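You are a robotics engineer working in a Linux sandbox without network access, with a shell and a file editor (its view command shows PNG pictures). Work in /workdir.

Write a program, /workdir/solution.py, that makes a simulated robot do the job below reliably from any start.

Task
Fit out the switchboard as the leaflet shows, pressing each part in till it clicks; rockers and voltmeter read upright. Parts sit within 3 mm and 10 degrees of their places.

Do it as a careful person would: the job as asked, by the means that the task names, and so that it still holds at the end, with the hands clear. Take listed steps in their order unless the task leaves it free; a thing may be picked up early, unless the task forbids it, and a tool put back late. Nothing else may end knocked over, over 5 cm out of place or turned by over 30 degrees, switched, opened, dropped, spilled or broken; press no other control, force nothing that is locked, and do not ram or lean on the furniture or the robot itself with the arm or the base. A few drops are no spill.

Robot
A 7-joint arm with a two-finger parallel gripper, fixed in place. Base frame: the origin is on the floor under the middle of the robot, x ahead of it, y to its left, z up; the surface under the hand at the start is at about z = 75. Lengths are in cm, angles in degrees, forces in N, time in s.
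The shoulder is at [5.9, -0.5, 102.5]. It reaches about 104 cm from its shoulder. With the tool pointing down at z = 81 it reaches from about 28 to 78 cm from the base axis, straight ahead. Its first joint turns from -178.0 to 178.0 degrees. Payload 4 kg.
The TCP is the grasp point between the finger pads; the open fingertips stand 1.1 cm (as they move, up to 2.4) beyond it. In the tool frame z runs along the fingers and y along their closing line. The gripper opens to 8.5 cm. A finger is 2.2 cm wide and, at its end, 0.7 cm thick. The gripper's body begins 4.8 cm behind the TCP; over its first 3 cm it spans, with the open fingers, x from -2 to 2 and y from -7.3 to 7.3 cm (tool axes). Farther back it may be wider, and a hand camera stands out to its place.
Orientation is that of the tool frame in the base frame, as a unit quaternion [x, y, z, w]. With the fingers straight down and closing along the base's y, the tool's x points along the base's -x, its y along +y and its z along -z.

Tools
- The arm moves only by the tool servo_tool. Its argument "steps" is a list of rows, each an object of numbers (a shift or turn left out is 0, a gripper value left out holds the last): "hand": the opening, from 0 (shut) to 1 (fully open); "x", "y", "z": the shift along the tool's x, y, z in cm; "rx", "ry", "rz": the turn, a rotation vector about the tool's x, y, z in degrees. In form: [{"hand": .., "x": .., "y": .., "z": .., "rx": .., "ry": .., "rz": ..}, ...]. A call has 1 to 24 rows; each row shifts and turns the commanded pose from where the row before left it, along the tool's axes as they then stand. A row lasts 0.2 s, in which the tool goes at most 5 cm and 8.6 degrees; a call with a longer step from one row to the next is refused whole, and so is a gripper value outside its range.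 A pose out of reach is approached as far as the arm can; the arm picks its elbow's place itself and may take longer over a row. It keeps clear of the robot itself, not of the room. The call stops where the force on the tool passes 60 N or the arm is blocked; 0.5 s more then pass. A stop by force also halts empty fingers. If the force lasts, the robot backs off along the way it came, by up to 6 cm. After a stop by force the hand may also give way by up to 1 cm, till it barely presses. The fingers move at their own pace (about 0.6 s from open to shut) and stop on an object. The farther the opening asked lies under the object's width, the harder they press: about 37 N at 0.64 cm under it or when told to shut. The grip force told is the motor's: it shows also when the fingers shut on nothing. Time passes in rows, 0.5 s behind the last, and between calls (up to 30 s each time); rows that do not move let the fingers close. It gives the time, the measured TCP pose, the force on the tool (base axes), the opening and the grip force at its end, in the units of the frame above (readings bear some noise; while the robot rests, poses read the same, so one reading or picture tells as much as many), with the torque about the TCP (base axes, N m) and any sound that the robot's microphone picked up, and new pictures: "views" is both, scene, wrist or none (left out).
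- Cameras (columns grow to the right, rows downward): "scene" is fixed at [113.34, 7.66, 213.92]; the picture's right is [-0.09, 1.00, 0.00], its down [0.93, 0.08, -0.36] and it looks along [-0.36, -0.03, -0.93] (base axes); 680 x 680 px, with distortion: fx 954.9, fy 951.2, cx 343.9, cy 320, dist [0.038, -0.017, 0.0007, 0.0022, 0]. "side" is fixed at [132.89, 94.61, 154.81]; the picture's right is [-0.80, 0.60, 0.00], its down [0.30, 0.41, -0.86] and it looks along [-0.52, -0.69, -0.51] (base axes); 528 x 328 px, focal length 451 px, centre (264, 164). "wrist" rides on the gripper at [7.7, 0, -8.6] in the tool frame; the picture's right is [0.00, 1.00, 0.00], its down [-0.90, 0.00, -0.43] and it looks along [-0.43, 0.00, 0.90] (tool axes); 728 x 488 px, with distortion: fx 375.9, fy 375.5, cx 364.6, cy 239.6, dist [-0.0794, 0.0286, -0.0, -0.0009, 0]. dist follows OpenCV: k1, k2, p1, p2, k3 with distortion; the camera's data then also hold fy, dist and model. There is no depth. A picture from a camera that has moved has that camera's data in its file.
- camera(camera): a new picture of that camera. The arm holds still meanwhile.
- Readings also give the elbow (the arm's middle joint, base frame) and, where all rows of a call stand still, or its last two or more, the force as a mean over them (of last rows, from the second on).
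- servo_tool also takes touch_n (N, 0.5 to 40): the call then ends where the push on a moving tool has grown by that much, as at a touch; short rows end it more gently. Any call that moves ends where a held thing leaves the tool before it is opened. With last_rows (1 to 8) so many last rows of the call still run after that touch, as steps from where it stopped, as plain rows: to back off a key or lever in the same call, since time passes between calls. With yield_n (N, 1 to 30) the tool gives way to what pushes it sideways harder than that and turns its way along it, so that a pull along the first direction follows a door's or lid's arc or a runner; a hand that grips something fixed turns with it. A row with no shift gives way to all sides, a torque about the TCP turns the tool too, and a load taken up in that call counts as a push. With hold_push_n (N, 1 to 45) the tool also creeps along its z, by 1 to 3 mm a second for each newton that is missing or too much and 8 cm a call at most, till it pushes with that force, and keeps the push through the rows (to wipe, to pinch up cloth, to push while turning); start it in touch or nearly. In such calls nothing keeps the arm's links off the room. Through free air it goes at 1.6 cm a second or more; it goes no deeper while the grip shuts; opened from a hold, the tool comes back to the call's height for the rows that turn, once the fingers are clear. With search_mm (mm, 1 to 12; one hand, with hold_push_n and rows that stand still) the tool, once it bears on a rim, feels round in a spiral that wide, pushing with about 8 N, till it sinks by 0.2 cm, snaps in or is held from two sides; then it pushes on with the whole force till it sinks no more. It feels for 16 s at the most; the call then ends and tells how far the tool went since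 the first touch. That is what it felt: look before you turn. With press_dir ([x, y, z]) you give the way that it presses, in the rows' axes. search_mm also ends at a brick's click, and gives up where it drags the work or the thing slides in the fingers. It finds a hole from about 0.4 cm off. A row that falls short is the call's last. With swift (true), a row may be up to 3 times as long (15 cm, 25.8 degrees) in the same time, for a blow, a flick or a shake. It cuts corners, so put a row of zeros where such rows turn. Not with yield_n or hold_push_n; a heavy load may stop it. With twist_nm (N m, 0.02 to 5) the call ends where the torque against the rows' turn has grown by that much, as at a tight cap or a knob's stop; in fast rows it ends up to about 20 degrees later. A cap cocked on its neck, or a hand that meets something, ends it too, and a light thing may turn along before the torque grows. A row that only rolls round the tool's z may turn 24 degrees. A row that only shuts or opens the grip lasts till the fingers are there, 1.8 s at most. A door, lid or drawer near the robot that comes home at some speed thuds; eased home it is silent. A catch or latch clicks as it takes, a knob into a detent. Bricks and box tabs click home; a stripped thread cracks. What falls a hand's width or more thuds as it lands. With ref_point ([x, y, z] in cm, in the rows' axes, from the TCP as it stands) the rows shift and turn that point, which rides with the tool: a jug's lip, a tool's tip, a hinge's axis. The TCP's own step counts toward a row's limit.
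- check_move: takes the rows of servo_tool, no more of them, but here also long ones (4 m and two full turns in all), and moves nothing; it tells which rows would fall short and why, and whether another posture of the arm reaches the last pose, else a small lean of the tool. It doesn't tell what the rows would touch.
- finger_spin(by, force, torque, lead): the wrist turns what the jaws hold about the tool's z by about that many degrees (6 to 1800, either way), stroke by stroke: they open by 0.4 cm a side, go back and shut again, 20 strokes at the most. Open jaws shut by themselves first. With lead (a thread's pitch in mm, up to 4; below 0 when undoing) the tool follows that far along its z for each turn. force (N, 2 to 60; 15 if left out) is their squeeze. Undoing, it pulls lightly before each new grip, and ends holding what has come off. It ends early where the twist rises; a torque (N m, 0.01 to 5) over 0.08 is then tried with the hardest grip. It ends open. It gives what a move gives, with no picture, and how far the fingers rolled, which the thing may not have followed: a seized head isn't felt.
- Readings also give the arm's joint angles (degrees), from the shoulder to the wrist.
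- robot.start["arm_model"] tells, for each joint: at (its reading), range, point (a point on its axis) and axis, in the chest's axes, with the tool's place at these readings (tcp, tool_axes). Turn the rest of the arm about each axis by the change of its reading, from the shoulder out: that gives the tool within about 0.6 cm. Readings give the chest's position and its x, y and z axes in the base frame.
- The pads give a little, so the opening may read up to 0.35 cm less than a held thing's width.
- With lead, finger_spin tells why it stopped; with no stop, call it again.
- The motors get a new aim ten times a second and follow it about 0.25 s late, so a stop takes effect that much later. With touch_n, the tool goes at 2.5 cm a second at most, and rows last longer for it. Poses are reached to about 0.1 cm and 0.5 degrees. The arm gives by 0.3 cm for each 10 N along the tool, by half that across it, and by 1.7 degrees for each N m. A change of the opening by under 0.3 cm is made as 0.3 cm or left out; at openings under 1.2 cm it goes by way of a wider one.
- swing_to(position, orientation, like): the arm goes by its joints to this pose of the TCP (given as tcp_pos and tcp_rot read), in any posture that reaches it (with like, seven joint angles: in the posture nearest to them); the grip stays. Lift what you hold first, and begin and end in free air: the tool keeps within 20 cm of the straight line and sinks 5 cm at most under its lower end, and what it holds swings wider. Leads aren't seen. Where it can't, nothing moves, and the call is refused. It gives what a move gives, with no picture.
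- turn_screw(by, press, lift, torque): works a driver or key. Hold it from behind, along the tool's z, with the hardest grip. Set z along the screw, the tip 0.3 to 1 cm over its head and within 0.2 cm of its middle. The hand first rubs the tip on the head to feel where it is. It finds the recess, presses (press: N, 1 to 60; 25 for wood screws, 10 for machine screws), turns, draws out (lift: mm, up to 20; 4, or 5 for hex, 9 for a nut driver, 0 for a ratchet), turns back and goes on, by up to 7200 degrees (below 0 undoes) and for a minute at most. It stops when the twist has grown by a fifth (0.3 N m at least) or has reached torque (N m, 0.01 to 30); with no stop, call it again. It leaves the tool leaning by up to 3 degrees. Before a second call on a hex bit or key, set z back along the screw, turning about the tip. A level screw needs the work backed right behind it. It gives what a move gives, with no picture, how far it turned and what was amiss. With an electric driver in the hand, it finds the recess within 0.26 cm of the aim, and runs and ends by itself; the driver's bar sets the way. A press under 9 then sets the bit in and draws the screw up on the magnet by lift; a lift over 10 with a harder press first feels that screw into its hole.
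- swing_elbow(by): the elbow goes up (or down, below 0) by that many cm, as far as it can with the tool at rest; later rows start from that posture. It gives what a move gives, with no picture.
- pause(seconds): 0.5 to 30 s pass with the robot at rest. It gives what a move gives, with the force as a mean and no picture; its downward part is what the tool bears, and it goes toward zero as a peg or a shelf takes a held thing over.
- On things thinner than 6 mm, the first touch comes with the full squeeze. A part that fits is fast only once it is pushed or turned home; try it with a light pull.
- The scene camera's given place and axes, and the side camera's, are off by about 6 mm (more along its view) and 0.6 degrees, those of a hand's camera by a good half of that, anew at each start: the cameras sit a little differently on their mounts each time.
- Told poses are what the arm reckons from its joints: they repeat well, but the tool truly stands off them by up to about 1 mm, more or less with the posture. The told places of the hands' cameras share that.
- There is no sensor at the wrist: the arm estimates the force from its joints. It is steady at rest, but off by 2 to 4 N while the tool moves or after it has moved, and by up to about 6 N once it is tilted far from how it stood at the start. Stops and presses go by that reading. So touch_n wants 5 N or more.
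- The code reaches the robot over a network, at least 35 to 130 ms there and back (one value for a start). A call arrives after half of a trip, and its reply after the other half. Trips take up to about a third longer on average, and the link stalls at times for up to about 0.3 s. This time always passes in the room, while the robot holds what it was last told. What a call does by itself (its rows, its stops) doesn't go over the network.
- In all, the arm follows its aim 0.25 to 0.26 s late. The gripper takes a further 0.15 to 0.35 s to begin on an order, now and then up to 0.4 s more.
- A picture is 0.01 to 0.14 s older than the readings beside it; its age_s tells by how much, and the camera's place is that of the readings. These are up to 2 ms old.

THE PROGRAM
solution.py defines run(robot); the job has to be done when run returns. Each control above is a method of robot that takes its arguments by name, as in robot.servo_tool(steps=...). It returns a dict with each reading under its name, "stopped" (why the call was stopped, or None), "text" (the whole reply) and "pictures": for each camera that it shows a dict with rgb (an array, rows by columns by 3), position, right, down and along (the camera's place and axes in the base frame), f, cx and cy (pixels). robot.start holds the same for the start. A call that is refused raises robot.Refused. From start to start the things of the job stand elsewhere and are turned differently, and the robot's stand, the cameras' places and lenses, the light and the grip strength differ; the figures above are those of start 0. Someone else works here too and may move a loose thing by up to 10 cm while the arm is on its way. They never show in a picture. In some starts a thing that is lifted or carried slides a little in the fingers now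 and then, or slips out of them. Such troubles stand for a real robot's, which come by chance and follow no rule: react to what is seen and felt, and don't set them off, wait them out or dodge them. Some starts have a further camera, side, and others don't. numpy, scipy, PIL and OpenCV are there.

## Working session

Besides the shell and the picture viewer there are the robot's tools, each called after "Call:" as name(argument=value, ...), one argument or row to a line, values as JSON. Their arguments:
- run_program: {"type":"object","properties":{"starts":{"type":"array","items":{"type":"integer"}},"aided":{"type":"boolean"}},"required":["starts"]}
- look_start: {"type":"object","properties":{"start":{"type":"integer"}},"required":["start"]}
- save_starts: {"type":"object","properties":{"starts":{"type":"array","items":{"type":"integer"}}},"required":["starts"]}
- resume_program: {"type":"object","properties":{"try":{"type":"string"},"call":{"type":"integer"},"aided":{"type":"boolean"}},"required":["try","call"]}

Start 0 reads:
clock: 0.0
tcp_pos: [44.52, 15.7, 106.17]
tcp_rot: [0.0, 1.0, 0.0, 0.0]
contact_force: [0.0, 0.0, 0.0]
ft_torque: [0.0, 0.0, 0.0]
finger_gap: 8.51
grasp_force: 0.0
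joint angles: [-11.9, 21.2, -48.9, 85.1, 16.0, 80.9, 142.4]
elbow: [20.29, -3.8, 141.9]
chest position: [-0.02, 0.0, 102.49]
chest axes: [[1.0, 0.0, 0.0], [0.0, 1.0, 0.0], [0.0, 0.0, 1.0]]
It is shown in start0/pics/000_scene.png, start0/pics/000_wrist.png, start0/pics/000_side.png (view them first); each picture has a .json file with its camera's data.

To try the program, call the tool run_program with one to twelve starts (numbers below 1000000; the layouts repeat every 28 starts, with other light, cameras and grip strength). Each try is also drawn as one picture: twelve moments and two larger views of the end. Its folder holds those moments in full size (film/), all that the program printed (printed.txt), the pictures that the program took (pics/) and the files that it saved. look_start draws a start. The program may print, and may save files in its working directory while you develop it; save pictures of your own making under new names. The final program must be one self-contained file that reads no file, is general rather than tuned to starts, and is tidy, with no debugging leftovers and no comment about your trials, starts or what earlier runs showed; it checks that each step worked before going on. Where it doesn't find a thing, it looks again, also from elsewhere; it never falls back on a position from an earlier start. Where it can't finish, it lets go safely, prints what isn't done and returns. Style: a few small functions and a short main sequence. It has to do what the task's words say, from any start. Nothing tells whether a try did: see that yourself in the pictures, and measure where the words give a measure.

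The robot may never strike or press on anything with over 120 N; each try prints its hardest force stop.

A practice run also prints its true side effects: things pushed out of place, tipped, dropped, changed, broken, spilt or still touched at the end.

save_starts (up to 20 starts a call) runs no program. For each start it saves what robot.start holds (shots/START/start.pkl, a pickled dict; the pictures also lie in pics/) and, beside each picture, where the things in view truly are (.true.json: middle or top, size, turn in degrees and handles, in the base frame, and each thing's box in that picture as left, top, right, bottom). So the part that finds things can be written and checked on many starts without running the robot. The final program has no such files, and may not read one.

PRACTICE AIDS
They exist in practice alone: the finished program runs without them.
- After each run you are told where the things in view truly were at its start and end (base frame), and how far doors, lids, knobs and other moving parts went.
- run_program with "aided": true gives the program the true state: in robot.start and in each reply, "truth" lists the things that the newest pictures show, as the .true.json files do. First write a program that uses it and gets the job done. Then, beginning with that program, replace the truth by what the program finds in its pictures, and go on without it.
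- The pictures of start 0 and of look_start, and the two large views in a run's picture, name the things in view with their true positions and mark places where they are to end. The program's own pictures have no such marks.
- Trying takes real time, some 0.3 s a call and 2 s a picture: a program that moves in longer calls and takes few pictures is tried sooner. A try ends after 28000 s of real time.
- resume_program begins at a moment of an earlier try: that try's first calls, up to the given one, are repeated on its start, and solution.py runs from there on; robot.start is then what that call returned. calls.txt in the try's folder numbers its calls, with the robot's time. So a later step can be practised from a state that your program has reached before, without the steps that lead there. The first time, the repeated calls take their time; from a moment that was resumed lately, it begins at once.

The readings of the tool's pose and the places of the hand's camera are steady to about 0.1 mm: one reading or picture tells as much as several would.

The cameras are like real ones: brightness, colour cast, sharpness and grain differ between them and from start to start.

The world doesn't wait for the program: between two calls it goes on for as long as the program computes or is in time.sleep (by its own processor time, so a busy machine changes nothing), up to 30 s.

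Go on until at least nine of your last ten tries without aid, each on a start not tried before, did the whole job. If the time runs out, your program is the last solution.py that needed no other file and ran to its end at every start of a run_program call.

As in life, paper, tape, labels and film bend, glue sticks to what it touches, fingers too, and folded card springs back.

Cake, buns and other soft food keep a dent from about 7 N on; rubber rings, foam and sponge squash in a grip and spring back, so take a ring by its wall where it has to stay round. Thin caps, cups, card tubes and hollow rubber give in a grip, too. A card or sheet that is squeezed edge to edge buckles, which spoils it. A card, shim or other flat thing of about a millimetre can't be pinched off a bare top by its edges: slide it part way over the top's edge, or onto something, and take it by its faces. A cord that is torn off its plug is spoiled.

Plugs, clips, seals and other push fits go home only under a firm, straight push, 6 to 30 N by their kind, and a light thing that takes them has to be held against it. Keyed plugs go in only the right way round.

```bash
cd /workdir; ls -laR . | head -50; cat start0/pics/*.json
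```

```text
.:
total 16
drwxr-xr-x  4 agent agent 4096 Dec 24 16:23 .
drwxr-xr-x 22 root  root  4096 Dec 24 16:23 ..
drwxr-xr-x  2 agent agent 4096 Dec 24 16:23 pics
drwxr-xr-x  3 agent agent 4096 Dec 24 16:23 start0

./pics:
total 8
drwxr-xr-x 2 agent agent 4096 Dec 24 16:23 .
drwxr-xr-x 4 agent agent 4096 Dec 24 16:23 ..

./start0:
total 12
drwxr-xr-x 3 agent agent 4096 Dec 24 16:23 .
drwxr-xr-x 4 agent agent 4096 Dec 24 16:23 ..
drwxr-xr-x 2 agent agent 4096 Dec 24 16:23 pics

./start0/pics:
total 1320
drwxr-xr-x 2 agent agent   4096 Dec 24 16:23 .
drwxr-xr-x 3 agent agent   4096 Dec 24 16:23 ..
-rw-r--r-- 1 agent agent    270 Jan  1  1970 000_scene.json
-rw-r--r-- 1 agent agent 567295 Jan  1  1970 000_scene.png
-rw-r--r-- 1 agent agent    197 Jan  1  1970 000_side.json
-rw-r--r-- 1 agent agent 323008 Jan  1  1970 000_side.png
-rw-r--r-- 1 agent agent    271 Jan  1  1970 000_wrist.json
-rw-r--r-- 1 agent agent 435580 Jan  1  1970 000_wrist.png
{"position": [113.34, 7.66, 213.92], "right": [-0.088, 0.9961, 0.0], "down": [0.9282, 0.082, -0.3631], "along": [-0.3616, -0.0319, -0.9318], "f": 954.9, "cx": 343.9, "cy": 320.0, "fy": 951.2, "dist": [0.038, -0.017, 0.0007, 0.0022, 0], "model": "radial", "age_s": 0.113}{"position": [132.89, 94.61, 154.81], "right": [-0.8005, 0.5993, 0.0], "down": [0.3043, 0.4064, -0.8615], "along": [-0.5163, -0.6897, -0.5077], "f": 450.6, "cx": 264.0, "cy": 164.0, "age_s": 0.094}{"position": [36.88, 15.71, 114.8], "right": [-0.0003, 1.0, -0.0003], "down": [0.9022, 0.0003, 0.4311], "along": [0.4311, -0.0001, -0.9022], "f": 375.9, "cx": 364.6, "cy": 239.6, "fy": 375.5, "dist": [-0.0794, 0.0286, -0.0, -0.0009, 0], "model": "radial", "age_s": 0.094}
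```

View /workdir/start0/pics/000_scene.png

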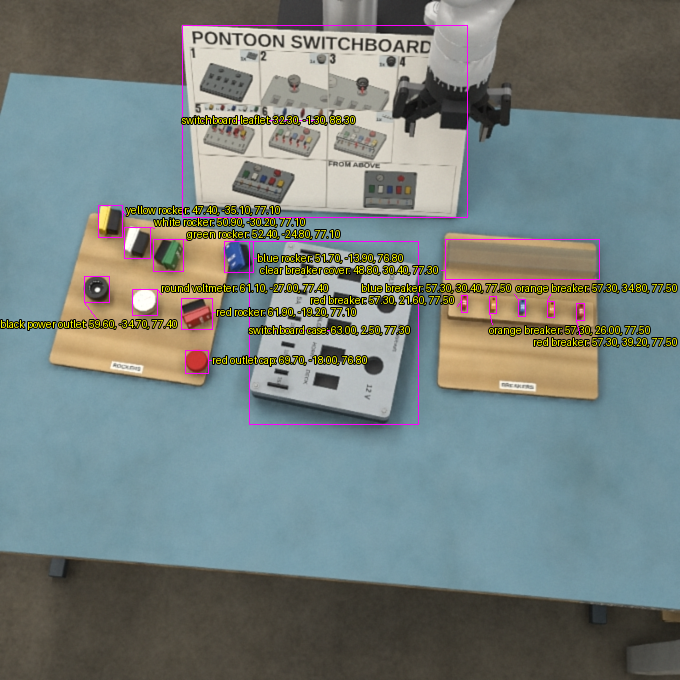

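View /workdir/start0/pics/000_wrist.png

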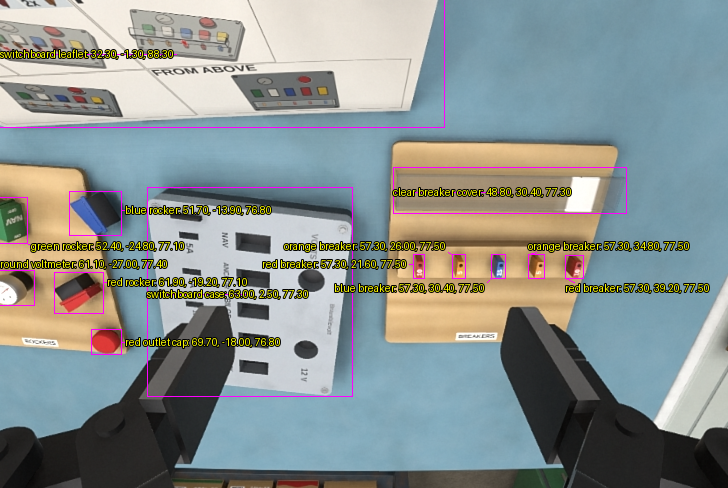

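View /workdir/start0/pics/000_side.png

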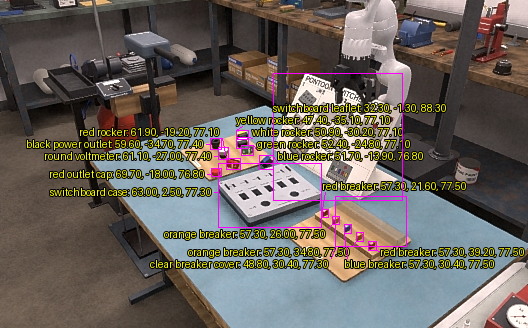

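Call:
save_starts(
  starts=[0,1,2,3,4,5,6,7,8,9,10,11,12,13,14,15,16,17,18,19],
)

```text
shots/0: start.pkl, pics/000_scene.true.json, pics/000_wrist.true.json, pics/000_side.true.json
shots/1: start.pkl, pics/000_scene.true.json, pics/000_wrist.true.json, pics/000_side.true.json
shots/2: start.pkl, pics/000_scene.true.json, pics/000_wrist.true.json, pics/000_side.true.json
shots/3: start.pkl, pics/000_scene.true.json, pics/000_wrist.true.json, pics/000_side.true.json
shots/4: start.pkl, pics/000_scene.true.json, pics/000_wrist.true.json, pics/000_side.true.json
shots/5: start.pkl, pics/000_scene.true.json, pics/000_wrist.true.json, pics/000_side.true.json
shots/6: start.pkl, pics/000_scene.true.json, pics/000_wrist.true.json, pics/000_side.true.json
shots/7: start.pkl, pics/000_scene.true.json, pics/000_wrist.true.json, pics/000_side.true.json
shots/8: start.pkl, pics/000_scene.true.json, pics/000_wrist.true.json, pics/000_side.true.json
shots/9: start.pkl, pics/000_scene.true.json, pics/000_wrist.true.json, pics/000_side.true.json
shots/10: start.pkl, pics/000_scene.true.json, pics/000_wrist.true.json, pics/000_side.true.json
shots/11: start.pkl, pics/000_scene.true.json, pics/000_wrist.true.json, pics/000_side.true.json
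shots/12: start.pkl, pics/000_scene.true.json, pics/000_wrist.true.json, pics/000_side.true.json
shots/13: start.pkl, pics/000_scene.true.json, pics/000_wrist.true.json, pics/000_side.true.json
shots/14: start.pkl, pics/000_scene.true.json, pics/000_wrist.true.json, pics/000_side.true.json
shots/15: start.pkl, pics/000_scene.true.json, pics/000_wrist.true.json, pics/000_side.true.json
shots/16: start.pkl, pics/000_scene.true.json, pics/000_wrist.true.json, pics/000_side.true.json
shots/17: start.pkl, pics/000_scene.true.json, pics/000_wrist.true.json, pics/000_side.true.json
shots/18: start.pkl, pics/000_scene.true.json, pics/000_wrist.true.json, pics/000_side.true.json
shots/19: start.pkl, pics/000_scene.true.json, pics/000_wrist.true.json, pics/000_side.true.json
```

```bash
cd /workdir; ls -R shots | head -40; nproc; free -g; python3 -c "import cv2, scipy, numpy, PIL; print(cv2.__version__, scipy.__version__, numpy.__version__, PIL.__version__)"; pip list 2>/dev/null
```

```text
shots:
0
1
10
11
12
13
14
15
16
17
18
19
2
3
4
5
6
7
8
9

shots/0:
pics
start.pkl

shots/0/pics:
000_scene.json
000_scene.png
000_scene.true.json
000_side.json
000_side.png
000_side.true.json
000_wrist.json
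000_wrist.png
000_wrist.true.json

shots/1:
pics
start.pkl
2
               total        used        free      shared  buff/cache   available
Mem:               3           0           3           0           0           3
Swap:              0           0           0
4.12.0 1.16.1 2.3.5 12.3.0
```

Call:
save_starts(
  starts=[20,21,22,23,24,25,26,27],
)

```text
shots/20: start.pkl, pics/000_scene.true.json, pics/000_wrist.true.json, pics/000_side.true.json
shots/21: start.pkl, pics/000_scene.true.json, pics/000_wrist.true.json, pics/000_side.true.json
shots/22: start.pkl, pics/000_scene.true.json, pics/000_wrist.true.json, pics/000_side.true.json
shots/23: start.pkl, pics/000_scene.true.json, pics/000_wrist.true.json, pics/000_side.true.json
shots/24: start.pkl, pics/000_scene.true.json, pics/000_wrist.true.json, pics/000_side.true.json
shots/25: start.pkl, pics/000_scene.true.json, pics/000_wrist.true.json, pics/000_side.true.json
shots/26: start.pkl, pics/000_scene.true.json, pics/000_wrist.true.json, pics/000_side.true.json
shots/27: start.pkl, pics/000_scene.true.json, pics/000_wrist.true.json, pics/000_side.true.json
```

```bash
cd /workdir; cat shots/0/pics/000_scene.true.json; echo; python3 -c "
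import pickle
s=pickle.load(open('shots/0/start.pkl','rb'))
for k,v in s.items():
    if k=='pictures':
        for c,p in v.items(): print(c,{a:(b if a!='rgb' else b.shape) for a,b in p.items()})
    else: print(k,':',v)
"
```

```text
{"time_s": 0.0, "things": [{"name": "switchboard case", "centre": [63.0, 2.5, 77.3], "size": [25.0, 21.0, 4.7], "yaw": -7.0, "tilt": 0, "foot_top_z": [75.0, 79.7], "box": [249, 241, 418, 424]}, {"name": "round voltmeter", "centre": [61.1, -27.0, 77.4], "size": [3.7, 3.7, 3.0], "yaw": -101.0, "tilt": 0, "foot_top_z": [75.9, 78.8], "box": [132, 289, 157, 315]}, {"name": "black power outlet", "centre": [59.6, -34.7, 77.4], "size": [3.7, 3.7, 3.0], "yaw": -148.0, "tilt": 0, "foot_top_z": [75.9, 78.8], "box": [84, 276, 109, 302]}, {"name": "red outlet cap", "centre": [69.7, -18.0, 76.8], "size": [3.3, 3.3, 1.9], "yaw": -98.0, "tilt": 0, "foot_top_z": [75.9, 77.8], "box": [185, 350, 208, 373]}, {"name": "green rocker", "centre": [52.4, -24.8, 77.1], "size": [2.5, 4.4, 3.3], "yaw": -107.0, "tilt": 82, "foot_top_z": [75.7, 78.6], "box": [153, 239, 183, 271]}, {"name": "white rocker", "centre": [50.9, -30.2, 77.1], "size": [2.5, 4.4, 3.3], "yaw": 79.0, "tilt": 82, "foot_top_z": [75.7, 78.6], "box": [124, 227, 150, 258]}, {"name": "blue rocker", "centre": [51.7, -13.9, 76.8], "size": [2.5, 4.4, 3.3], "yaw": 110.0, "tilt": 49, "foot_top_z": [74.7, 78.8], "box": [224, 241, 253, 272]}, {"name": "red rocker", "centre": [61.9, -19.2, 77.1], "size": [2.5, 4.4, 3.3], "yaw": -153.0, "tilt": 82, "foot_top_z": [75.7, 78.6], "box": [181, 298, 212, 329]}, {"name": "yellow rocker", "centre": [47.4, -35.1, 77.1], "size": [2.5, 4.4, 3.3], "yaw": 88.0, "tilt": 82, "foot_top_z": [75.7, 78.6], "box": [98, 205, 122, 237]}, {"name": "orange breaker", "centre": [57.3,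 34.8, 77.5], "size": [0.7, 2.0, 3.3], "yaw": 90.0, "tilt": 0, "foot_top_z": [75.9, 79.2], "box": [547, 301, 554, 317]}, {"name": "orange breaker", "centre": [57.3, 26.0, 77.5], "size": [0.7, 2.0, 3.3], "yaw": 90.0, "tilt": 0, "foot_top_z": [75.9, 79.2], "box": [489, 296, 496, 313]}, {"name": "red breaker", "centre": [57.3, 21.6, 77.5], "size": [0.7, 2.0, 3.3], "yaw": 90.0, "tilt": 0, "foot_top_z": [75.9, 79.2], "box": [461, 295, 467, 312]}, {"name": "red breaker", "centre": [57.3, 39.2, 77.5], "size": [0.7, 2.0, 3.3], "yaw": 90.0, "tilt": 0, "foot_top_z": [75.9, 79.2], "box": [576, 303, 584, 320]}, {"name": "blue breaker", "centre": [57.3, 30.4, 77.5], "size": [0.7, 2.0, 3.3], "yaw": 90.0, "tilt": 0, "foot_top_z": [75.9, 79.2], "box": [518, 299, 525, 316]}, {"name": "clear breaker cover", "centre": [48.8, 30.4, 77.3], "size": [23.3, 3.8, 2.8], "yaw": 90.0, "tilt": 0, "foot_top_z": [75.9, 78.7], "box": [445, 239, 599, 279]}, {"name": "switchboard leaflet", "centre": [32.3, -1.3, 88.3], "size": [42.0, 19.3, 26.5], "yaw": 92.0, "tilt": 0, "foot_top_z": [75.0, 101.5], "box": [182, 25, 467, 217]}]}
stopped : None
text : clock: 0.0
tcp_pos: [44.52, 15.7, 106.17]
tcp_rot: [0.0, 1.0, 0.0, 0.0]
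contact_force: [0.0, 0.0, 0.0]
ft_torque: [0.0, 0.0, 0.0]
finger_gap: 8.51
grasp_force: 0.0
joint angles: [-11.9, 21.2, -48.9, 85.1, 16.0, 80.9, 142.4]
elbow: [20.29, -3.8, 141.9]
chest position: [-0.02, 0.0, 102.49]
chest axes: [[1.0, 0.0, 0.0], [0.0, 1.0, 0.0], [0.0, 0.0, 1.0]]
clock : 0.0
tcp_pos : [44.52, 15.7, 106.17]
tcp_rot : [0.0, 1.0, 0.0, 0.0]
contact_force : [0.0, 0.0, 0.0]
ft_torque : [0.0, 0.0, 0.0]
finger_gap : 8.51
grasp_force : 0.0
joint angles : [-11.9, 21.2, -48.9, 85.1, 16.0, 80.9, 142.4]
elbow : [20.29, -3.8, 141.9]
chest position : [-0.02, 0.0, 102.49]
chest axes : [[1.0, 0.0, 0.0], [0.0, 1.0, 0.0], [0.0, 0.0, 1.0]]
scene {'position': array([113.34,   7.66, 213.92]), 'right': array([-0.088 ,  0.9961,  0.    ]), 'down': array([ 0.9282,  0.082 , -0.3631]), 'along': array([-0.3616, -0.0319, -0.9318]), 'f': 954.9, 'cx': 343.9, 'cy': 320.0, 'fy': 951.2, 'dist': array([ 0.038 , -0.017 ,  0.0007,  0.0022,  0.    ]), 'model': 'radial', 'age_s': 0.113, 'rgb': (680, 680, 3)}
wrist {'position': array([ 36.88,  15.71, 114.8 ]), 'right': array([-3.e-04,  1.e+00, -3.e-04]), 'down': array([9.022e-01, 3.000e-04, 4.311e-01]), 'along': array([ 4.311e-01, -1.000e-04, -9.022e-01]), 'f': 375.9, 'cx': 364.6, 'cy': 239.6, 'fy': 375.5, 'dist': array([-0.0794,  0.0286, -0.    , -0.0009,  0.    ]), 'model': 'radial', 'age_s': 0.094, 'rgb': (488, 728, 3)}
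side {'position': array([132.89,  94.61, 154.81]), 'right': array([-0.8005,  0.5993,  0.    ]), 'down': array([ 0.3043,  0.4064, -0.8615]), 'along': array([-0.5163, -0.6897, -0.5077]), 'f': 450.6, 'cx': 264.0, 'cy': 164.0, 'age_s': 0.094, 'rgb': (328, 528, 3)}
arm_model : {'at': [-11.91, 21.18, -48.91, 85.14, 16.02, 80.91, 142.42], 'range': [[-175.0, 175.0], [-126.0, 126.0], [-175.0, 175.0], [2.0, 145.0], [-175.0, 175.0], [-117.0, 117.0], [-175.0, 175.0]], 'point': [[6.0, 0.0, -12.84], [5.89, -0.53, 0.0], [13.2, -2.72, 19.62], [20.28, -3.79, 39.41], [36.24, 9.28, 36.3], [44.51, 15.67, 34.63], [44.51, 15.69, 17.88]], 'axis': [[0.0, 0.0, 1.0], [0.2064, 0.9785, 0.0], [-0.3536, 0.0746, -0.9324], [-0.5521, 0.7881, 0.2723], [-0.7824, -0.6025, 0.1576], [-0.6102, 0.7923, -0.0002], [-0.0004, -0.0001, 1.0]], 'slides': [False, False, False, False, False, False, False], 'tcp': [44.52, 15.69, 3.68], 'tool_axes': [[-1.0, -0.0004, -0.0004], [-0.0004, 1.0, 0.0001], [0.0004, 0.0001, -1.0]]}
```

```bash
cd /workdir; mkdir -p v; cat > mont.py <<'E'
import sys, cv2, numpy as np
def mont(ims, cols):
    h=max(i.shape[0] for i in ims); w=max(i.shape[1] for i in ims)
    rows=(len(ims)+cols-1)//cols
    o=np.zeros((rows*h,cols*w,3),np.uint8)
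    for k,i in enumerate(ims):
        if i.ndim==2: i=cv2.cvtColor(i,cv2.COLOR_GRAY2BGR)
        o[k//cols*h:k//cols*h+i.shape[0],k%cols*w:k%cols*w+i.shape[1]]=i
    return o
E
python3 -c "
from mont import *
for b in range(0,28,6):
    ims=[]
    for s in range(b,min(b+6,28)):
        i=cv2.imread(f'shots/{s}/pics/000_scene.png'); cv2.putText(i,str(s),(5,25),0,1,(0,255,255),2); ims.append(i)
    cv2.imwrite(f'v/sc{b}.png',mont(ims,3))
"
```

```text
(no output)
```

View /workdir/v/sc0.png

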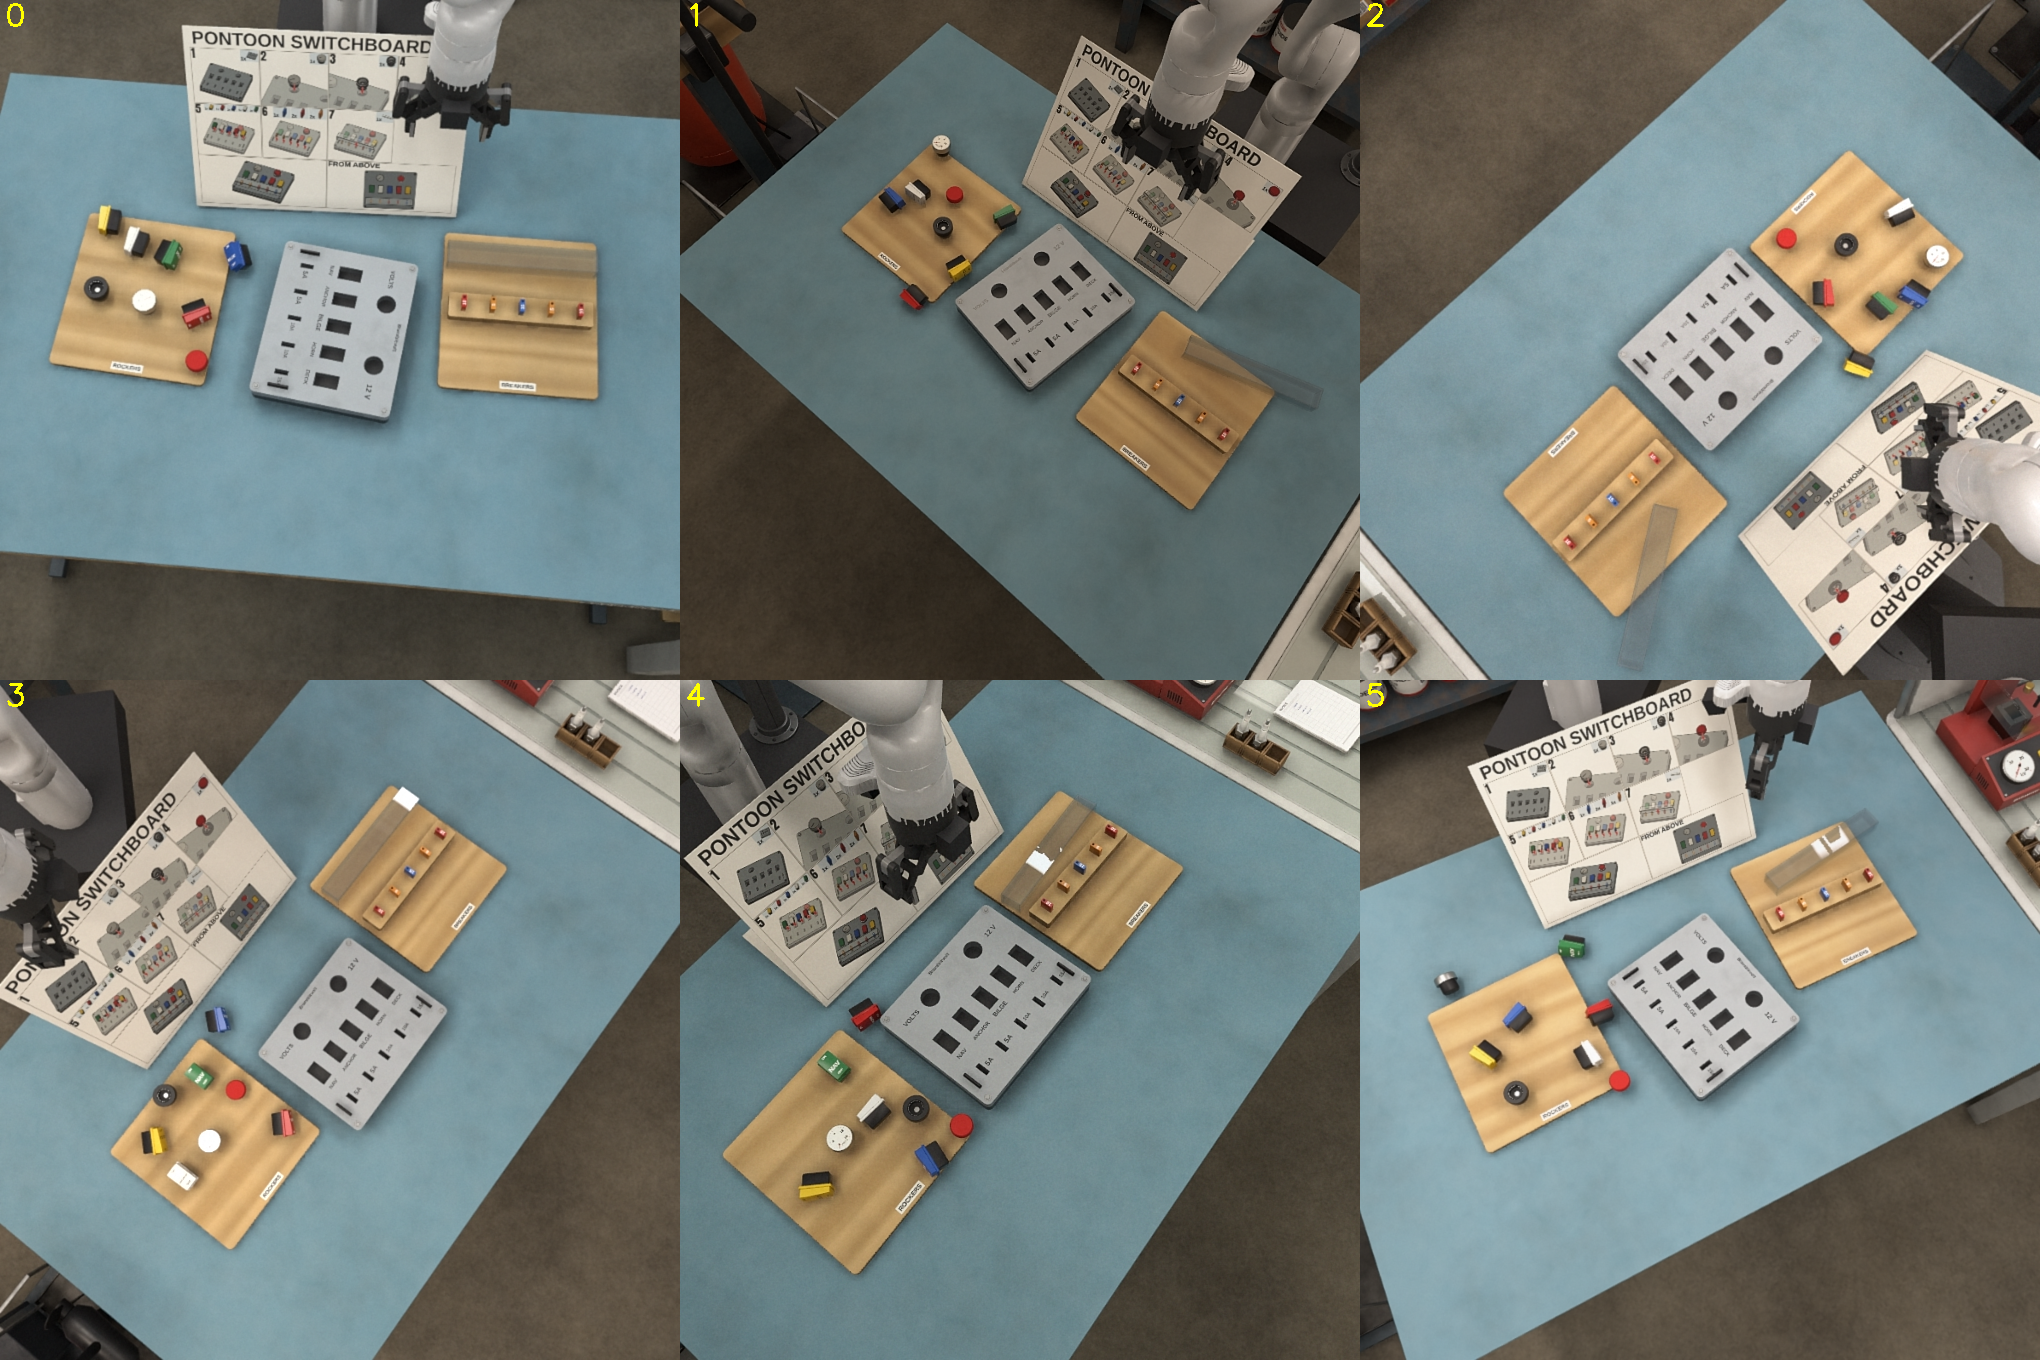

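```bash
cd /workdir; python3 -c "
import json,pickle
for s in range(28):
    T={}
    for c in ['scene','wrist','side']:
        try:
            for t in json.load(open(f'shots/{s}/pics/000_{c}.true.json'))['things']:
                T[(t['name'],tuple(t['centre']))]=t
        except Exception as e: pass
    st=pickle.load(open(f'shots/{s}/start.pkl','rb'))
    print('==',s,st['tcp_pos'],st['tcp_rot'],list(st['pictures']), st['chest position'])
    o=[]
    for t in T.values():
        if 'breaker' in t['name'] and 'cover' not in t['name'] and 'blue' not in t['name']: continue
        n=t['name'].split(); n=n[0][:3]+n[-1][:3]
        o.append('%s %.0f,%.0f,%.1f y%d t%d'%(n,*t['centre'],t['yaw'],t['tilt']))
    print(' | '.join(o))
"
```

```text
== 0 [44.52, 15.7, 106.17] [0.0, 1.0, 0.0, 0.0] ['scene', 'wrist', 'side'] [-0.02, 0.0, 102.49]
swicas 63,2,77.3 y-7 t0 | rouvol 61,-27,77.4 y-101 t0 | blaout 60,-35,77.4 y-148 t0 | redcap 70,-18,76.8 y-98 t0 | greroc 52,-25,77.1 y-107 t82 | whiroc 51,-30,77.1 y79 t82 | bluroc 52,-14,76.8 y110 t49 | redroc 62,-19,77.1 y-153 t82 | yelroc 47,-35,77.1 y88 t82 | blubre 57,30,77.5 y90 t0 | clecov 49,30,77.3 y90 t0 | swilea 32,-1,88.3 y92 t0
== 1 [45.65, -5.63, 110.26] [0.001, 1.0, -0.001, 0.0] ['scene', 'wrist', 'side'] [-0.0, -0.01, 102.48]
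swicas 59,-13,77.3 y170 t0 | rouvol 46,-50,77.4 y90 t0 | blaout 59,-37,77.4 y-5 t0 | redcap 52,-41,76.8 y-143 t0 | greroc 50,-30,77.1 y67 t82 | whiroc 56,-46,77.1 y176 t82 | bluroc 61,-49,77.1 y-11 t82 | redroc 73,-32,76.6 y0 t108 | yelroc 63,-30,77.1 y-108 t82 | blubre 58,16,77.5 y90 t0 | clecov 46,23,77.3 y-75 t0 | swilea 32,-12,88.3 y89 t0
== 2 [27.2, -36.53, 103.43] [0.0, 1.0, 0.0, 0.0] ['scene', 'wrist', 'side'] [-0.01, -0.02, 102.49]
swicas 51,-53,77.3 y45 t0 | rouvol 16,-68,77.4 y-173 t0 | blaout 31,-70,77.4 y54 t0 | redcap 40,-71,76.8 y138 t0 | greroc 25,-60,77.1 y46 t82 | whiroc 22,-76,77.1 y116 t82 | bluroc 20,-62,77.1 y-123 t82 | redroc 34,-62,77.1 y1 t82 | yelroc 28,-51,76.6 y74 t109 | blubre 67,-30,77.5 y46 t0 | clecov 61,-17,77.3 y-102 t0 | swilea 26,-32,88.3 y45 t0
== 3 [18.86, -32.56, 109.71] [-0.001, 1.0, 0.001, 0.0] ['scene', 'wrist', 'side'] [0.01, -0.01, 102.48]
swicas 52,-48,77.3 y45 t0 | rouvol 26,-63,77.4 y45 t0 | blaout 20,-55,77.4 y114 t0 | redcap 31,-55,76.8 y-35 t0 | greroc 26,-52,77.5 y45 t0 | whiroc 21,-68,77.5 y45 t0 | bluroc 29,-43,76.2 y-176 t82 | redroc 38,-62,77.1 y178 t82 | yelroc 17,-62,77.1 y-178 t82 | blubre 65,-22,77.5 y45 t0 | clecov 59,-16,77.3 y45 t0 | swilea 24,-28,88.3 y46 t0
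== 4 [52.05, 0.34, 102.27] [0.0, 1.0, 0.0, 0.001] ['scene', 'wrist', 'side'] [0.02, 0.01, 102.49]
swicas 61,-2,77.3 y90 t0 | rouvol 58,-31,77.4 y90 t0 | blaout 64,-21,77.4 y89 t0 | redcap 70,-19,76.8 y-150 t0 | greroc 50,-24,77.5 y90 t0 | whiroc 59,-25,77.1 y-5 t82 | bluroc 70,-25,77.1 y72 t82 | redroc 47,-15,76.2 y163 t82 | yelroc 60,-38,77.1 y133 t82 | blubre 58,25,77.5 y90 t0 | clecov 52,25,77.3 y95 t0 | swilea 32,4,88.3 y88 t0
== 5 [49.32, -22.87, 102.65] [-0.001, 1.0, 0.0, 0.001] ['scene', 'wrist', 'side'] [-0.01, -0.01, 102.49]
swicas 50,-52,77.3 y-33 t0 | rouvol 8,-62,76.7 y69 t76 | blaout 27,-76,77.4 y48 t0 | redcap 41,-68,76.8 y120 t0 | greroc 25,-49,76.5 y97 t69 | whiroc 35,-66,77.1 y-131 t82 | bluroc 22,-64,77.1 y-22 t82 | redroc 34,-59,76.8 y21 t83 | yelroc 19,-71,77.1 y73 t82 | blubre 63,-26,77.5 y45 t0 | clecov 60,-17,77.3 y-125 t0 | swilea 27,-25,88.3 y45 t0
== 6 [44.33, 12.12, 110.44] [0.0, 1.0, 0.0, -0.001] ['scene', 'wrist', 'side'] [0.01, -0.02, 102.49]
swicas 62,8,77.3 y87 t0 | rouvol 57,-7,76.7 y52 t76 | blaout 64,-7,76.7 y-157 t76 | redcap 66,-15,76.8 y9 t0 | greroc 51,-8,76.6 y86 t62 | whiroc 59,-26,77.1 y108 t82 | bluroc 52,-21,77.1 y167 t82 | redroc 44,-18,76.6 y-180 t110 | yelroc 52,-31,77.1 y-55 t82 | blubre 58,36,77.5 y90 t0 | clecov 46,38,77.1 y89 t14 | swilea 32,12,88.3 y93 t0
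== 7 [41.3, -20.21, 108.23] [0.0, 1.0, 0.0, 0.0] ['scene', 'wrist', 'side'] [-0.01, -0.01, 102.47]
swicas 63,-8,77.3 y88 t0 | rouvol 66,-25,77.4 y-156 t0 | blaout 49,-40,77.4 y-27 t0 | redcap 72,-25,76.8 y133 t0 | greroc 49,-26,77.1 y5 t82 | whiroc 56,-42,77.1 y43 t82 | bluroc 51,-35,77.5 y88 t0 | redroc 60,-26,77.1 y-146 t82 | yelroc 58,-34,77.1 y5 t82 | blubre 58,19,77.5 y90 t0 | clecov 50,26,77.3 y75 t0 | swilea 32,-9,88.3 y88 t0
== 8 [53.48, -6.29, 102.78] [0.0, 1.0, 0.0, 0.0] ['scene', 'wrist', 'side'] [0.01, 0.0, 102.49]
swicas 63,3,77.3 y-180 t0 | rouvol 58,-25,77.4 y-68 t0 | blaout 70,-21,77.4 y88 t0 | redcap 52,-26,76.8 y-156 t0 | greroc 46,-18,77.1 y131 t82 | whiroc 56,-34,77.5 y86 t0 | bluroc 46,-11,76.2 y162 t82 | redroc 65,-16,77.1 y14 t82 | yelroc 56,-17,77.1 y13 t82 | blubre 57,31,77.5 y88 t0 | clecov 45,39,77.3 y-118 t0 | swilea 32,2,88.3 y90 t0
== 9 [51.9, -16.04, 100.96] [0.001, 1.0, 0.0, 0.0] ['scene', 'wrist', 'side'] [0.02, -0.01, 102.49]
swicas 61,5,77.3 y90 t0 | rouvol 58,-26,77.4 y90 t0 | blaout 53,-11,76.7 y1 t77 | redcap 53,-26,76.8 y-152 t0 | greroc 50,-19,77.5 y90 t0 | whiroc 61,-19,77.1 y-160 t82 | bluroc 47,-26,77.1 y93 t82 | redroc 70,-16,77.1 y-20 t82 | yelroc 46,-34,77.1 y-124 t82 | blubre 58,31,77.5 y90 t0 | clecov 45,27,76.9 y93 t18 | swilea 31,-7,88.3 y89 t0
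== 10 [47.11, 27.1, 105.09] [0.0, 1.0, 0.0, 0.001] ['scene', 'wrist', 'side'] [-0.01, -0.01, 102.48]
swicas 58,-12,77.3 y90 t0 | rouvol 71,-31,77.4 y136 t0 | blaout 46,-40,77.4 y-125 t0 | redcap 58,-35,76.8 y-47 t0 | greroc 48,-34,77.1 y128 t82 | whiroc 51,-47,77.1 y-137 t82 | bluroc 44,-50,76.5 y179 t70 | redroc 50,-28,76.5 y90 t106 | yelroc 58,-43,77.1 y-64 t82 | blubre 58,16,77.5 y88 t0 | clecov 49,16,77.3 y88 t0
== 11 [50.6, -19.85, 105.33] [-0.003, 1.0, 0.0, 0.0] ['scene', 'wrist', 'side'] [0.01, -0.0, 102.46]
swicas 62,-7,77.3 y89 t0 | rouvol 60,-34,77.4 y-128 t0 | blaout 67,-30,77.4 y97 t0 | redcap 62,-23,76.4 y93 t55 | greroc 46,-23,76.8 y131 t87 | whiroc 69,-25,77.1 y-69 t82 | bluroc 47,-38,77.1 y-27 t82 | redroc 58,-29,77.5 y91 t0 | yelroc 54,-45,77.1 y-86 t82 | blubre 57,21,77.5 y90 t0 | clecov 50,22,77.3 y-80 t0 | swilea 32,-8,88.3 y90 t0
== 12 [37.0, -27.31, 109.41] [0.0, 1.0, 0.0, 0.0] ['scene', 'wrist', 'side'] [0.0, -0.0, 102.5]
swicas 64,-3,77.3 y-101 t0 | rouvol 71,-22,77.4 y-1 t0 | blaout 66,-35,77.4 y90 t0 | redcap 65,-23,76.8 y66 t0 | greroc 60,-30,77.1 y14 t82 | whiroc 44,-38,76.8 y-134 t60 | bluroc 55,-37,77.1 y126 t82 | redroc 49,-30,77.1 y-98 t82 | yelroc 46,-17,76.5 y106 t79 | blubre 58,26,77.5 y88 t0 | clecov 45,35,76.8 y70 t15 | swilea 32,-2,88.3 y90 t0
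== 13 [50.42, -20.28, 102.17] [0.0, 1.0, 0.0, 0.001] ['scene', 'wrist', 'side'] [-0.01, -0.01, 102.48]
swicas 45,-48,77.3 y45 t0 | rouvol 13,-66,77.4 y140 t0 | blaout 24,-66,77.4 y-57 t0 | redcap 31,-69,76.8 y45 t0 | greroc 32,-60,77.1 y-168 t82 | whiroc 17,-72,77.1 y-142 t82 | bluroc 28,-53,76.8 y18 t49 | redroc 17,-61,77.1 y147 t82 | yelroc 39,-71,76.8 y-25 t49 | blubre 62,-27,77.5 y45 t0 | clecov 61,-12,77.3 y-158 t0
== 14 [45.24, -7.06, 104.97] [0.0, 1.0, 0.0, 0.0] ['scene', 'wrist', 'side'] [-0.0, -0.02, 102.49]
swicas 66,3,77.3 y-161 t0 | rouvol 48,-32,77.4 y-102 t0 | blaout 65,-31,77.4 y92 t0 | redcap 64,-19,76.8 y128 t0 | greroc 44,-24,76.9 y-177 t109 | whiroc 58,-34,77.5 y92 t0 | bluroc 55,-27,77.1 y58 t82 | redroc 60,-25,77.1 y12 t82 | yelroc 46,-13,76.2 y30 t82 | blubre 58,31,77.5 y89 t0 | clecov 50,31,77.3 y89 t0 | swilea 31,4,88.3 y88 t0
== 15 [49.24, -18.39, 104.79] [0.0, 1.0, 0.0, 0.0] ['scene', 'wrist', 'side'] [0.01, -0.0, 102.46]
swicas 67,-6,77.3 y-164 t0 | rouvol 61,-36,77.4 y146 t0 | blaout 49,-22,76.7 y-178 t77 | redcap 67,-34,76.8 y91 t0 | greroc 51,-32,77.1 y25 t82 | whiroc 60,-45,77.5 y91 t0 | bluroc 60,-25,76.8 y91 t73 | redroc 72,-29,77.1 y66 t82 | yelroc 48,-41,77.1 y127 t82 | blubre 58,21,77.5 y90 t0 | clecov 49,24,77.3 y-113 t0 | swilea 32,-8,88.3 y90 t0
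== 16 [43.56, 14.6, 103.95] [0.0, 1.0, 0.0, -0.001] ['scene', 'wrist', 'side'] [0.01, -0.02, 102.48]
swicas 69,-1,77.3 y172 t0 | rouvol 58,-26,77.4 y161 t0 | blaout 48,-30,77.4 y37 t0 | redcap 47,-25,76.8 y2 t0 | greroc 47,-19,77.1 y-174 t82 | whiroc 56,-17,76.5 y83 t107 | bluroc 71,-22,76.7 y6 t78 | redroc 58,-36,77.1 y16 t82 | yelroc 49,-38,77.5 y92 t0 | blubre 58,26,77.5 y91 t0 | clecov 50,26,77.3 y91 t0 | swilea 32,-1,88.3 y90 t0
== 17 [52.72, -13.21, 102.88] [-0.002, 1.0, 0.0, 0.0] ['scene', 'wrist', 'side'] [-0.0, -0.0, 102.48]
swicas 48,-52,77.3 y45 t0 | rouvol 19,-67,77.4 y-177 t0 | blaout 28,-79,77.4 y45 t0 | redcap 33,-65,76.8 y-64 t0 | greroc 31,-60,77.1 y-20 t82 | whiroc 21,-76,77.5 y45 t0 | bluroc 12,-68,77.1 y-109 t82 | redroc 30,-51,76.2 y151 t82 | yelroc 39,-68,77.1 y-159 t82 | blubre 65,-30,77.5 y46 t0 | clecov 59,-24,77.3 y46 t0 | swilea 30,-29,88.3 y44 t0
== 18 [45.93, -2.41, 104.77] [0.0, 1.0, 0.0, 0.001] ['scene', 'wrist', 'side'] [-0.0, -0.0, 102.48]
swicas 53,-53,77.3 y127 t0 | rouvol 40,-67,77.4 y-114 t0 | blaout 25,-75,77.4 y45 t0 | redcap 32,-55,76.0 y-117 t0 | greroc 35,-64,77.1 y160 t82 | whiroc 15,-72,77.1 y54 t82 | bluroc 17,-64,77.1 y131 t82 | redroc 26,-48,76.2 y-56 t82 | yelroc 22,-66,77.1 y79 t82 | blubre 63,-26,77.5 y45 t0 | clecov 58,-12,77.3 y-157 t8
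== 19 [45.06, 6.48, 107.01] [0.0, 1.0, 0.0, 0.001] ['scene', 'wrist', 'side'] [0.0, 0.0, 102.49]
swicas 68,9,77.3 y-88 t0 | rouvol 58,-21,77.4 y90 t0 | blaout 74,-11,76.7 y90 t77 | redcap 66,-14,76.8 y-128 t0 | greroc 51,-12,77.1 y-100 t82 | whiroc 56,-27,77.1 y50 t82 | bluroc 50,-17,77.1 y-70 t82 | redroc 59,-7,76.8 y162 t53 | yelroc 44,-27,76.8 y-164 t49 | blubre 57,37,77.5 y91 t0 | clecov 49,36,77.3 y91 t0 | swilea 31,12,88.3 y89 t0
== 20 [43.92, -13.66, 104.93] [0.0, 1.0, 0.0, 0.0] ['scene', 'wrist', 'side'] [-0.01, 0.01, 102.48]
swicas 62,4,77.3 y90 t0 | rouvol 58,-26,77.4 y90 t0 | blaout 67,-15,77.4 y79 t0 | redcap 66,-22,76.8 y90 t0 | greroc 49,-16,77.1 y74 t82 | whiroc 52,-28,77.1 y93 t82 | bluroc 50,-23,77.1 y-17 t82 | redroc 56,-18,77.1 y-1 t82 | yelroc 52,-35,77.1 y-46 t82 | blubre 58,31,77.5 y88 t0 | clecov 45,40,76.8 y54 t15 | swilea 31,-7,88.3 y88 t0
== 21 [0.2, -46.01, 104.66] [-0.001, 1.0, 0.0, 0.0] ['scene', 'wrist', 'side'] [0.0, 0.01, 102.47]
swicas 37,-53,77.3 y142 t0 | rouvol 28,-70,77.4 y78 t0 | blaout 36,-74,76.5 y-99 t0 | redcap 21,-62,76.8 y97 t0 | greroc 10,-60,76.6 y134 t113 | whiroc 8,-78,77.1 y-119 t82 | bluroc 15,-68,77.1 y155 t82 | redroc 17,-57,76.8 y58 t100 | yelroc -0,-69,76.6 y145 t79 | blubre 56,-34,77.5 y45 t0 | clecov 50,-28,77.3 y45 t0 | swilea 18,-34,88.3 y46 t0
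== 22 [44.46, -27.61, 109.13] [0.0, 1.0, 0.0, 0.0] ['scene', 'wrist', 'side'] [0.0, 0.01, 102.48]
swicas 42,-46,77.3 y-52 t0 | rouvol 9,-64,77.4 y-88 t0 | blaout 22,-75,77.4 y37 t0 | redcap 36,-66,76.3 y-44 t47 | greroc 16,-70,77.1 y167 t82 | whiroc 32,-59,76.5 y36 t69 | bluroc 18,-61,77.1 y77 t82 | redroc 23,-65,77.1 y-130 t82 | yelroc 25,-51,76.6 y37 t112 | blubre 61,-26,77.5 y44 t0 | clecov 55,-20,77.3 y44 t0 | swilea 24,-28,88.3 y45 t0
== 23 [27.05, -37.13, 105.63] [-0.001, 1.0, 0.001, 0.0] ['scene', 'wrist', 'side'] [0.01, -0.01, 102.48]
swicas 46,-52,77.3 y48 t0 | rouvol 24,-68,77.4 y104 t0 | blaout 29,-78,77.4 y45 t0 | redcap 34,-72,76.8 y45 t0 | greroc 19,-65,77.1 y-121 t82 | whiroc 17,-69,77.1 y48 t82 | bluroc 22,-54,76.6 y135 t73 | redroc 28,-59,77.1 y-48 t82 | yelroc 35,-66,77.1 y160 t82 | blubre 67,-29,77.5 y45 t0 | clecov 61,-23,77.3 y45 t0 | swilea 34,-26,88.3 y42 t0
== 24 [43.93, 13.6, 108.14] [0.0, 1.0, 0.0, 0.0] ['scene', 'wrist', 'side'] [-0.01, 0.01, 102.47]
swicas 58,-2,77.3 y11 t0 | rouvol 58,-40,77.4 y125 t0 | blaout 63,-16,76.7 y175 t77 | redcap 72,-24,76.4 y163 t54 | greroc 46,-22,77.1 y-41 t82 | whiroc 65,-25,77.1 y93 t82 | bluroc 48,-32,77.1 y127 t82 | redroc 55,-21,77.1 y68 t82 | yelroc 46,-40,77.1 y-110 t82 | blubre 57,26,77.5 y90 t0 | clecov 47,32,77.3 y75 t0 | swilea 32,-2,88.3 y90 t0
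== 25 [39.62, -24.83, 111.29] [0.0, 1.0, 0.0, 0.0] ['scene', 'wrist', 'side'] [-0.0, -0.01, 102.48]
swicas 62,1,77.3 y-95 t0 | rouvol 56,-26,77.4 y-171 t0 | blaout 58,-33,77.4 y-29 t0 | redcap 62,-19,76.8 y-29 t0 | greroc 49,-21,77.1 y-121 t82 | whiroc 48,-32,77.1 y101 t82 | bluroc 44,-13,76.6 y169 t108 | redroc 71,-18,77.1 y134 t82 | yelroc 56,-19,77.1 y36 t82 | blubre 58,30,77.5 y88 t0 | clecov 49,34,77.3 y-100 t0 | swilea 32,2,88.3 y90 t0
== 26 [45.86, -3.26, 109.82] [0.0, 1.0, 0.0, 0.0] ['scene', 'wrist', 'side'] [0.0, 0.02, 102.49]
swicas 57,-44,77.3 y145 t0 | rouvol 24,-66,77.4 y34 t0 | blaout 41,-59,77.4 y-172 t0 | redcap 28,-55,76.8 y-36 t0 | greroc 24,-48,77.1 y-3 t82 | whiroc 44,-66,76.7 y-48 t111 | bluroc 33,-40,76.2 y23 t82 | redroc 34,-50,77.1 y28 t81 | yelroc 19,-57,77.1 y21 t82 | blubre 68,-18,77.5 y44 t0 | clecov 64,-12,77.3 y-124 t0 | swilea 31,-20,88.3 y45 t0
== 27 [37.65, 27.72, 109.74] [0.0, 1.0, 0.0, 0.0] ['scene', 'wrist', 'side'] [0.02, -0.02, 102.48]
swicas 60,-8,77.3 y91 t0 | rouvol 51,-34,77.4 y-8 t0 | blaout 71,-29,77.4 y131 t0 | redcap 45,-22,76.0 y-69 t0 | greroc 50,-29,77.5 y90 t0 | whiroc 60,-37,77.1 y121 t82 | bluroc 44,-30,76.6 y-176 t107 | redroc 59,-26,77.1 y-99 t82 | yelroc 49,-39,77.1 y10 t82 | blubre 58,21,77.5 y90 t0 | clecov 70,8,76.9 y-179 t18
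```

```bash
cd /workdir; cat > solution.py <<'E'
import numpy as np
from scipy.spatial.transform import Rotation as Rot

def pose(r): return np.array(r['tcp_pos'],float), Rot.from_quat(r['tcp_rot']).as_matrix()
def cam_pose(campos, look, right):
    along=np.array(look,float)-campos; along/=np.linalg.norm(along)
    right=np.array(right,float); right-=along*(right@along); right/=np.linalg.norm(right)
    down=np.cross(along,right)
    C=np.array([[0,1,0],[-.9022,0,-.4311],[-.4311,0,.9022]]).T
    R=np.column_stack([right,down,along])@C.T
    return np.array(campos)-R@np.array([7.7,0,-8.6]),R
def run(robot):
    def go(p,R):
        try:
            r=robot.swing_to(position=list(map(float,p)),orientation=list(map(float,Rot.from_matrix(R).as_quat())))
            print(r['text'])
        except robot.Refused as e: print('refused',e); return
        robot.camera(camera='wrist')
    robot.servo_tool(steps=[{'z':-4},{'z':-4}])
    go(*cam_pose(np.array([62.,2,105]),[63,2,79],[0,1,0]))
    robot.camera(camera='scene')
    go(*cam_pose(np.array([56.,-26,100]),[56,-26,76],[0,1,0]))
    go(*cam_pose(np.array([55.,30,100]),[55,30,76],[0,1,0]))
    go(*cam_pose(np.array([58.,0,112]),[32,-1,89],[0,-1,0]))
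    go(*cam_pose(np.array([50.,-8,106]),[32,-8,90],[0,-1,0]))
    go(*cam_pose(np.array([50.,8,106]),[32,8,90],[0,-1,0]))
E
```

```text
(no output)
```

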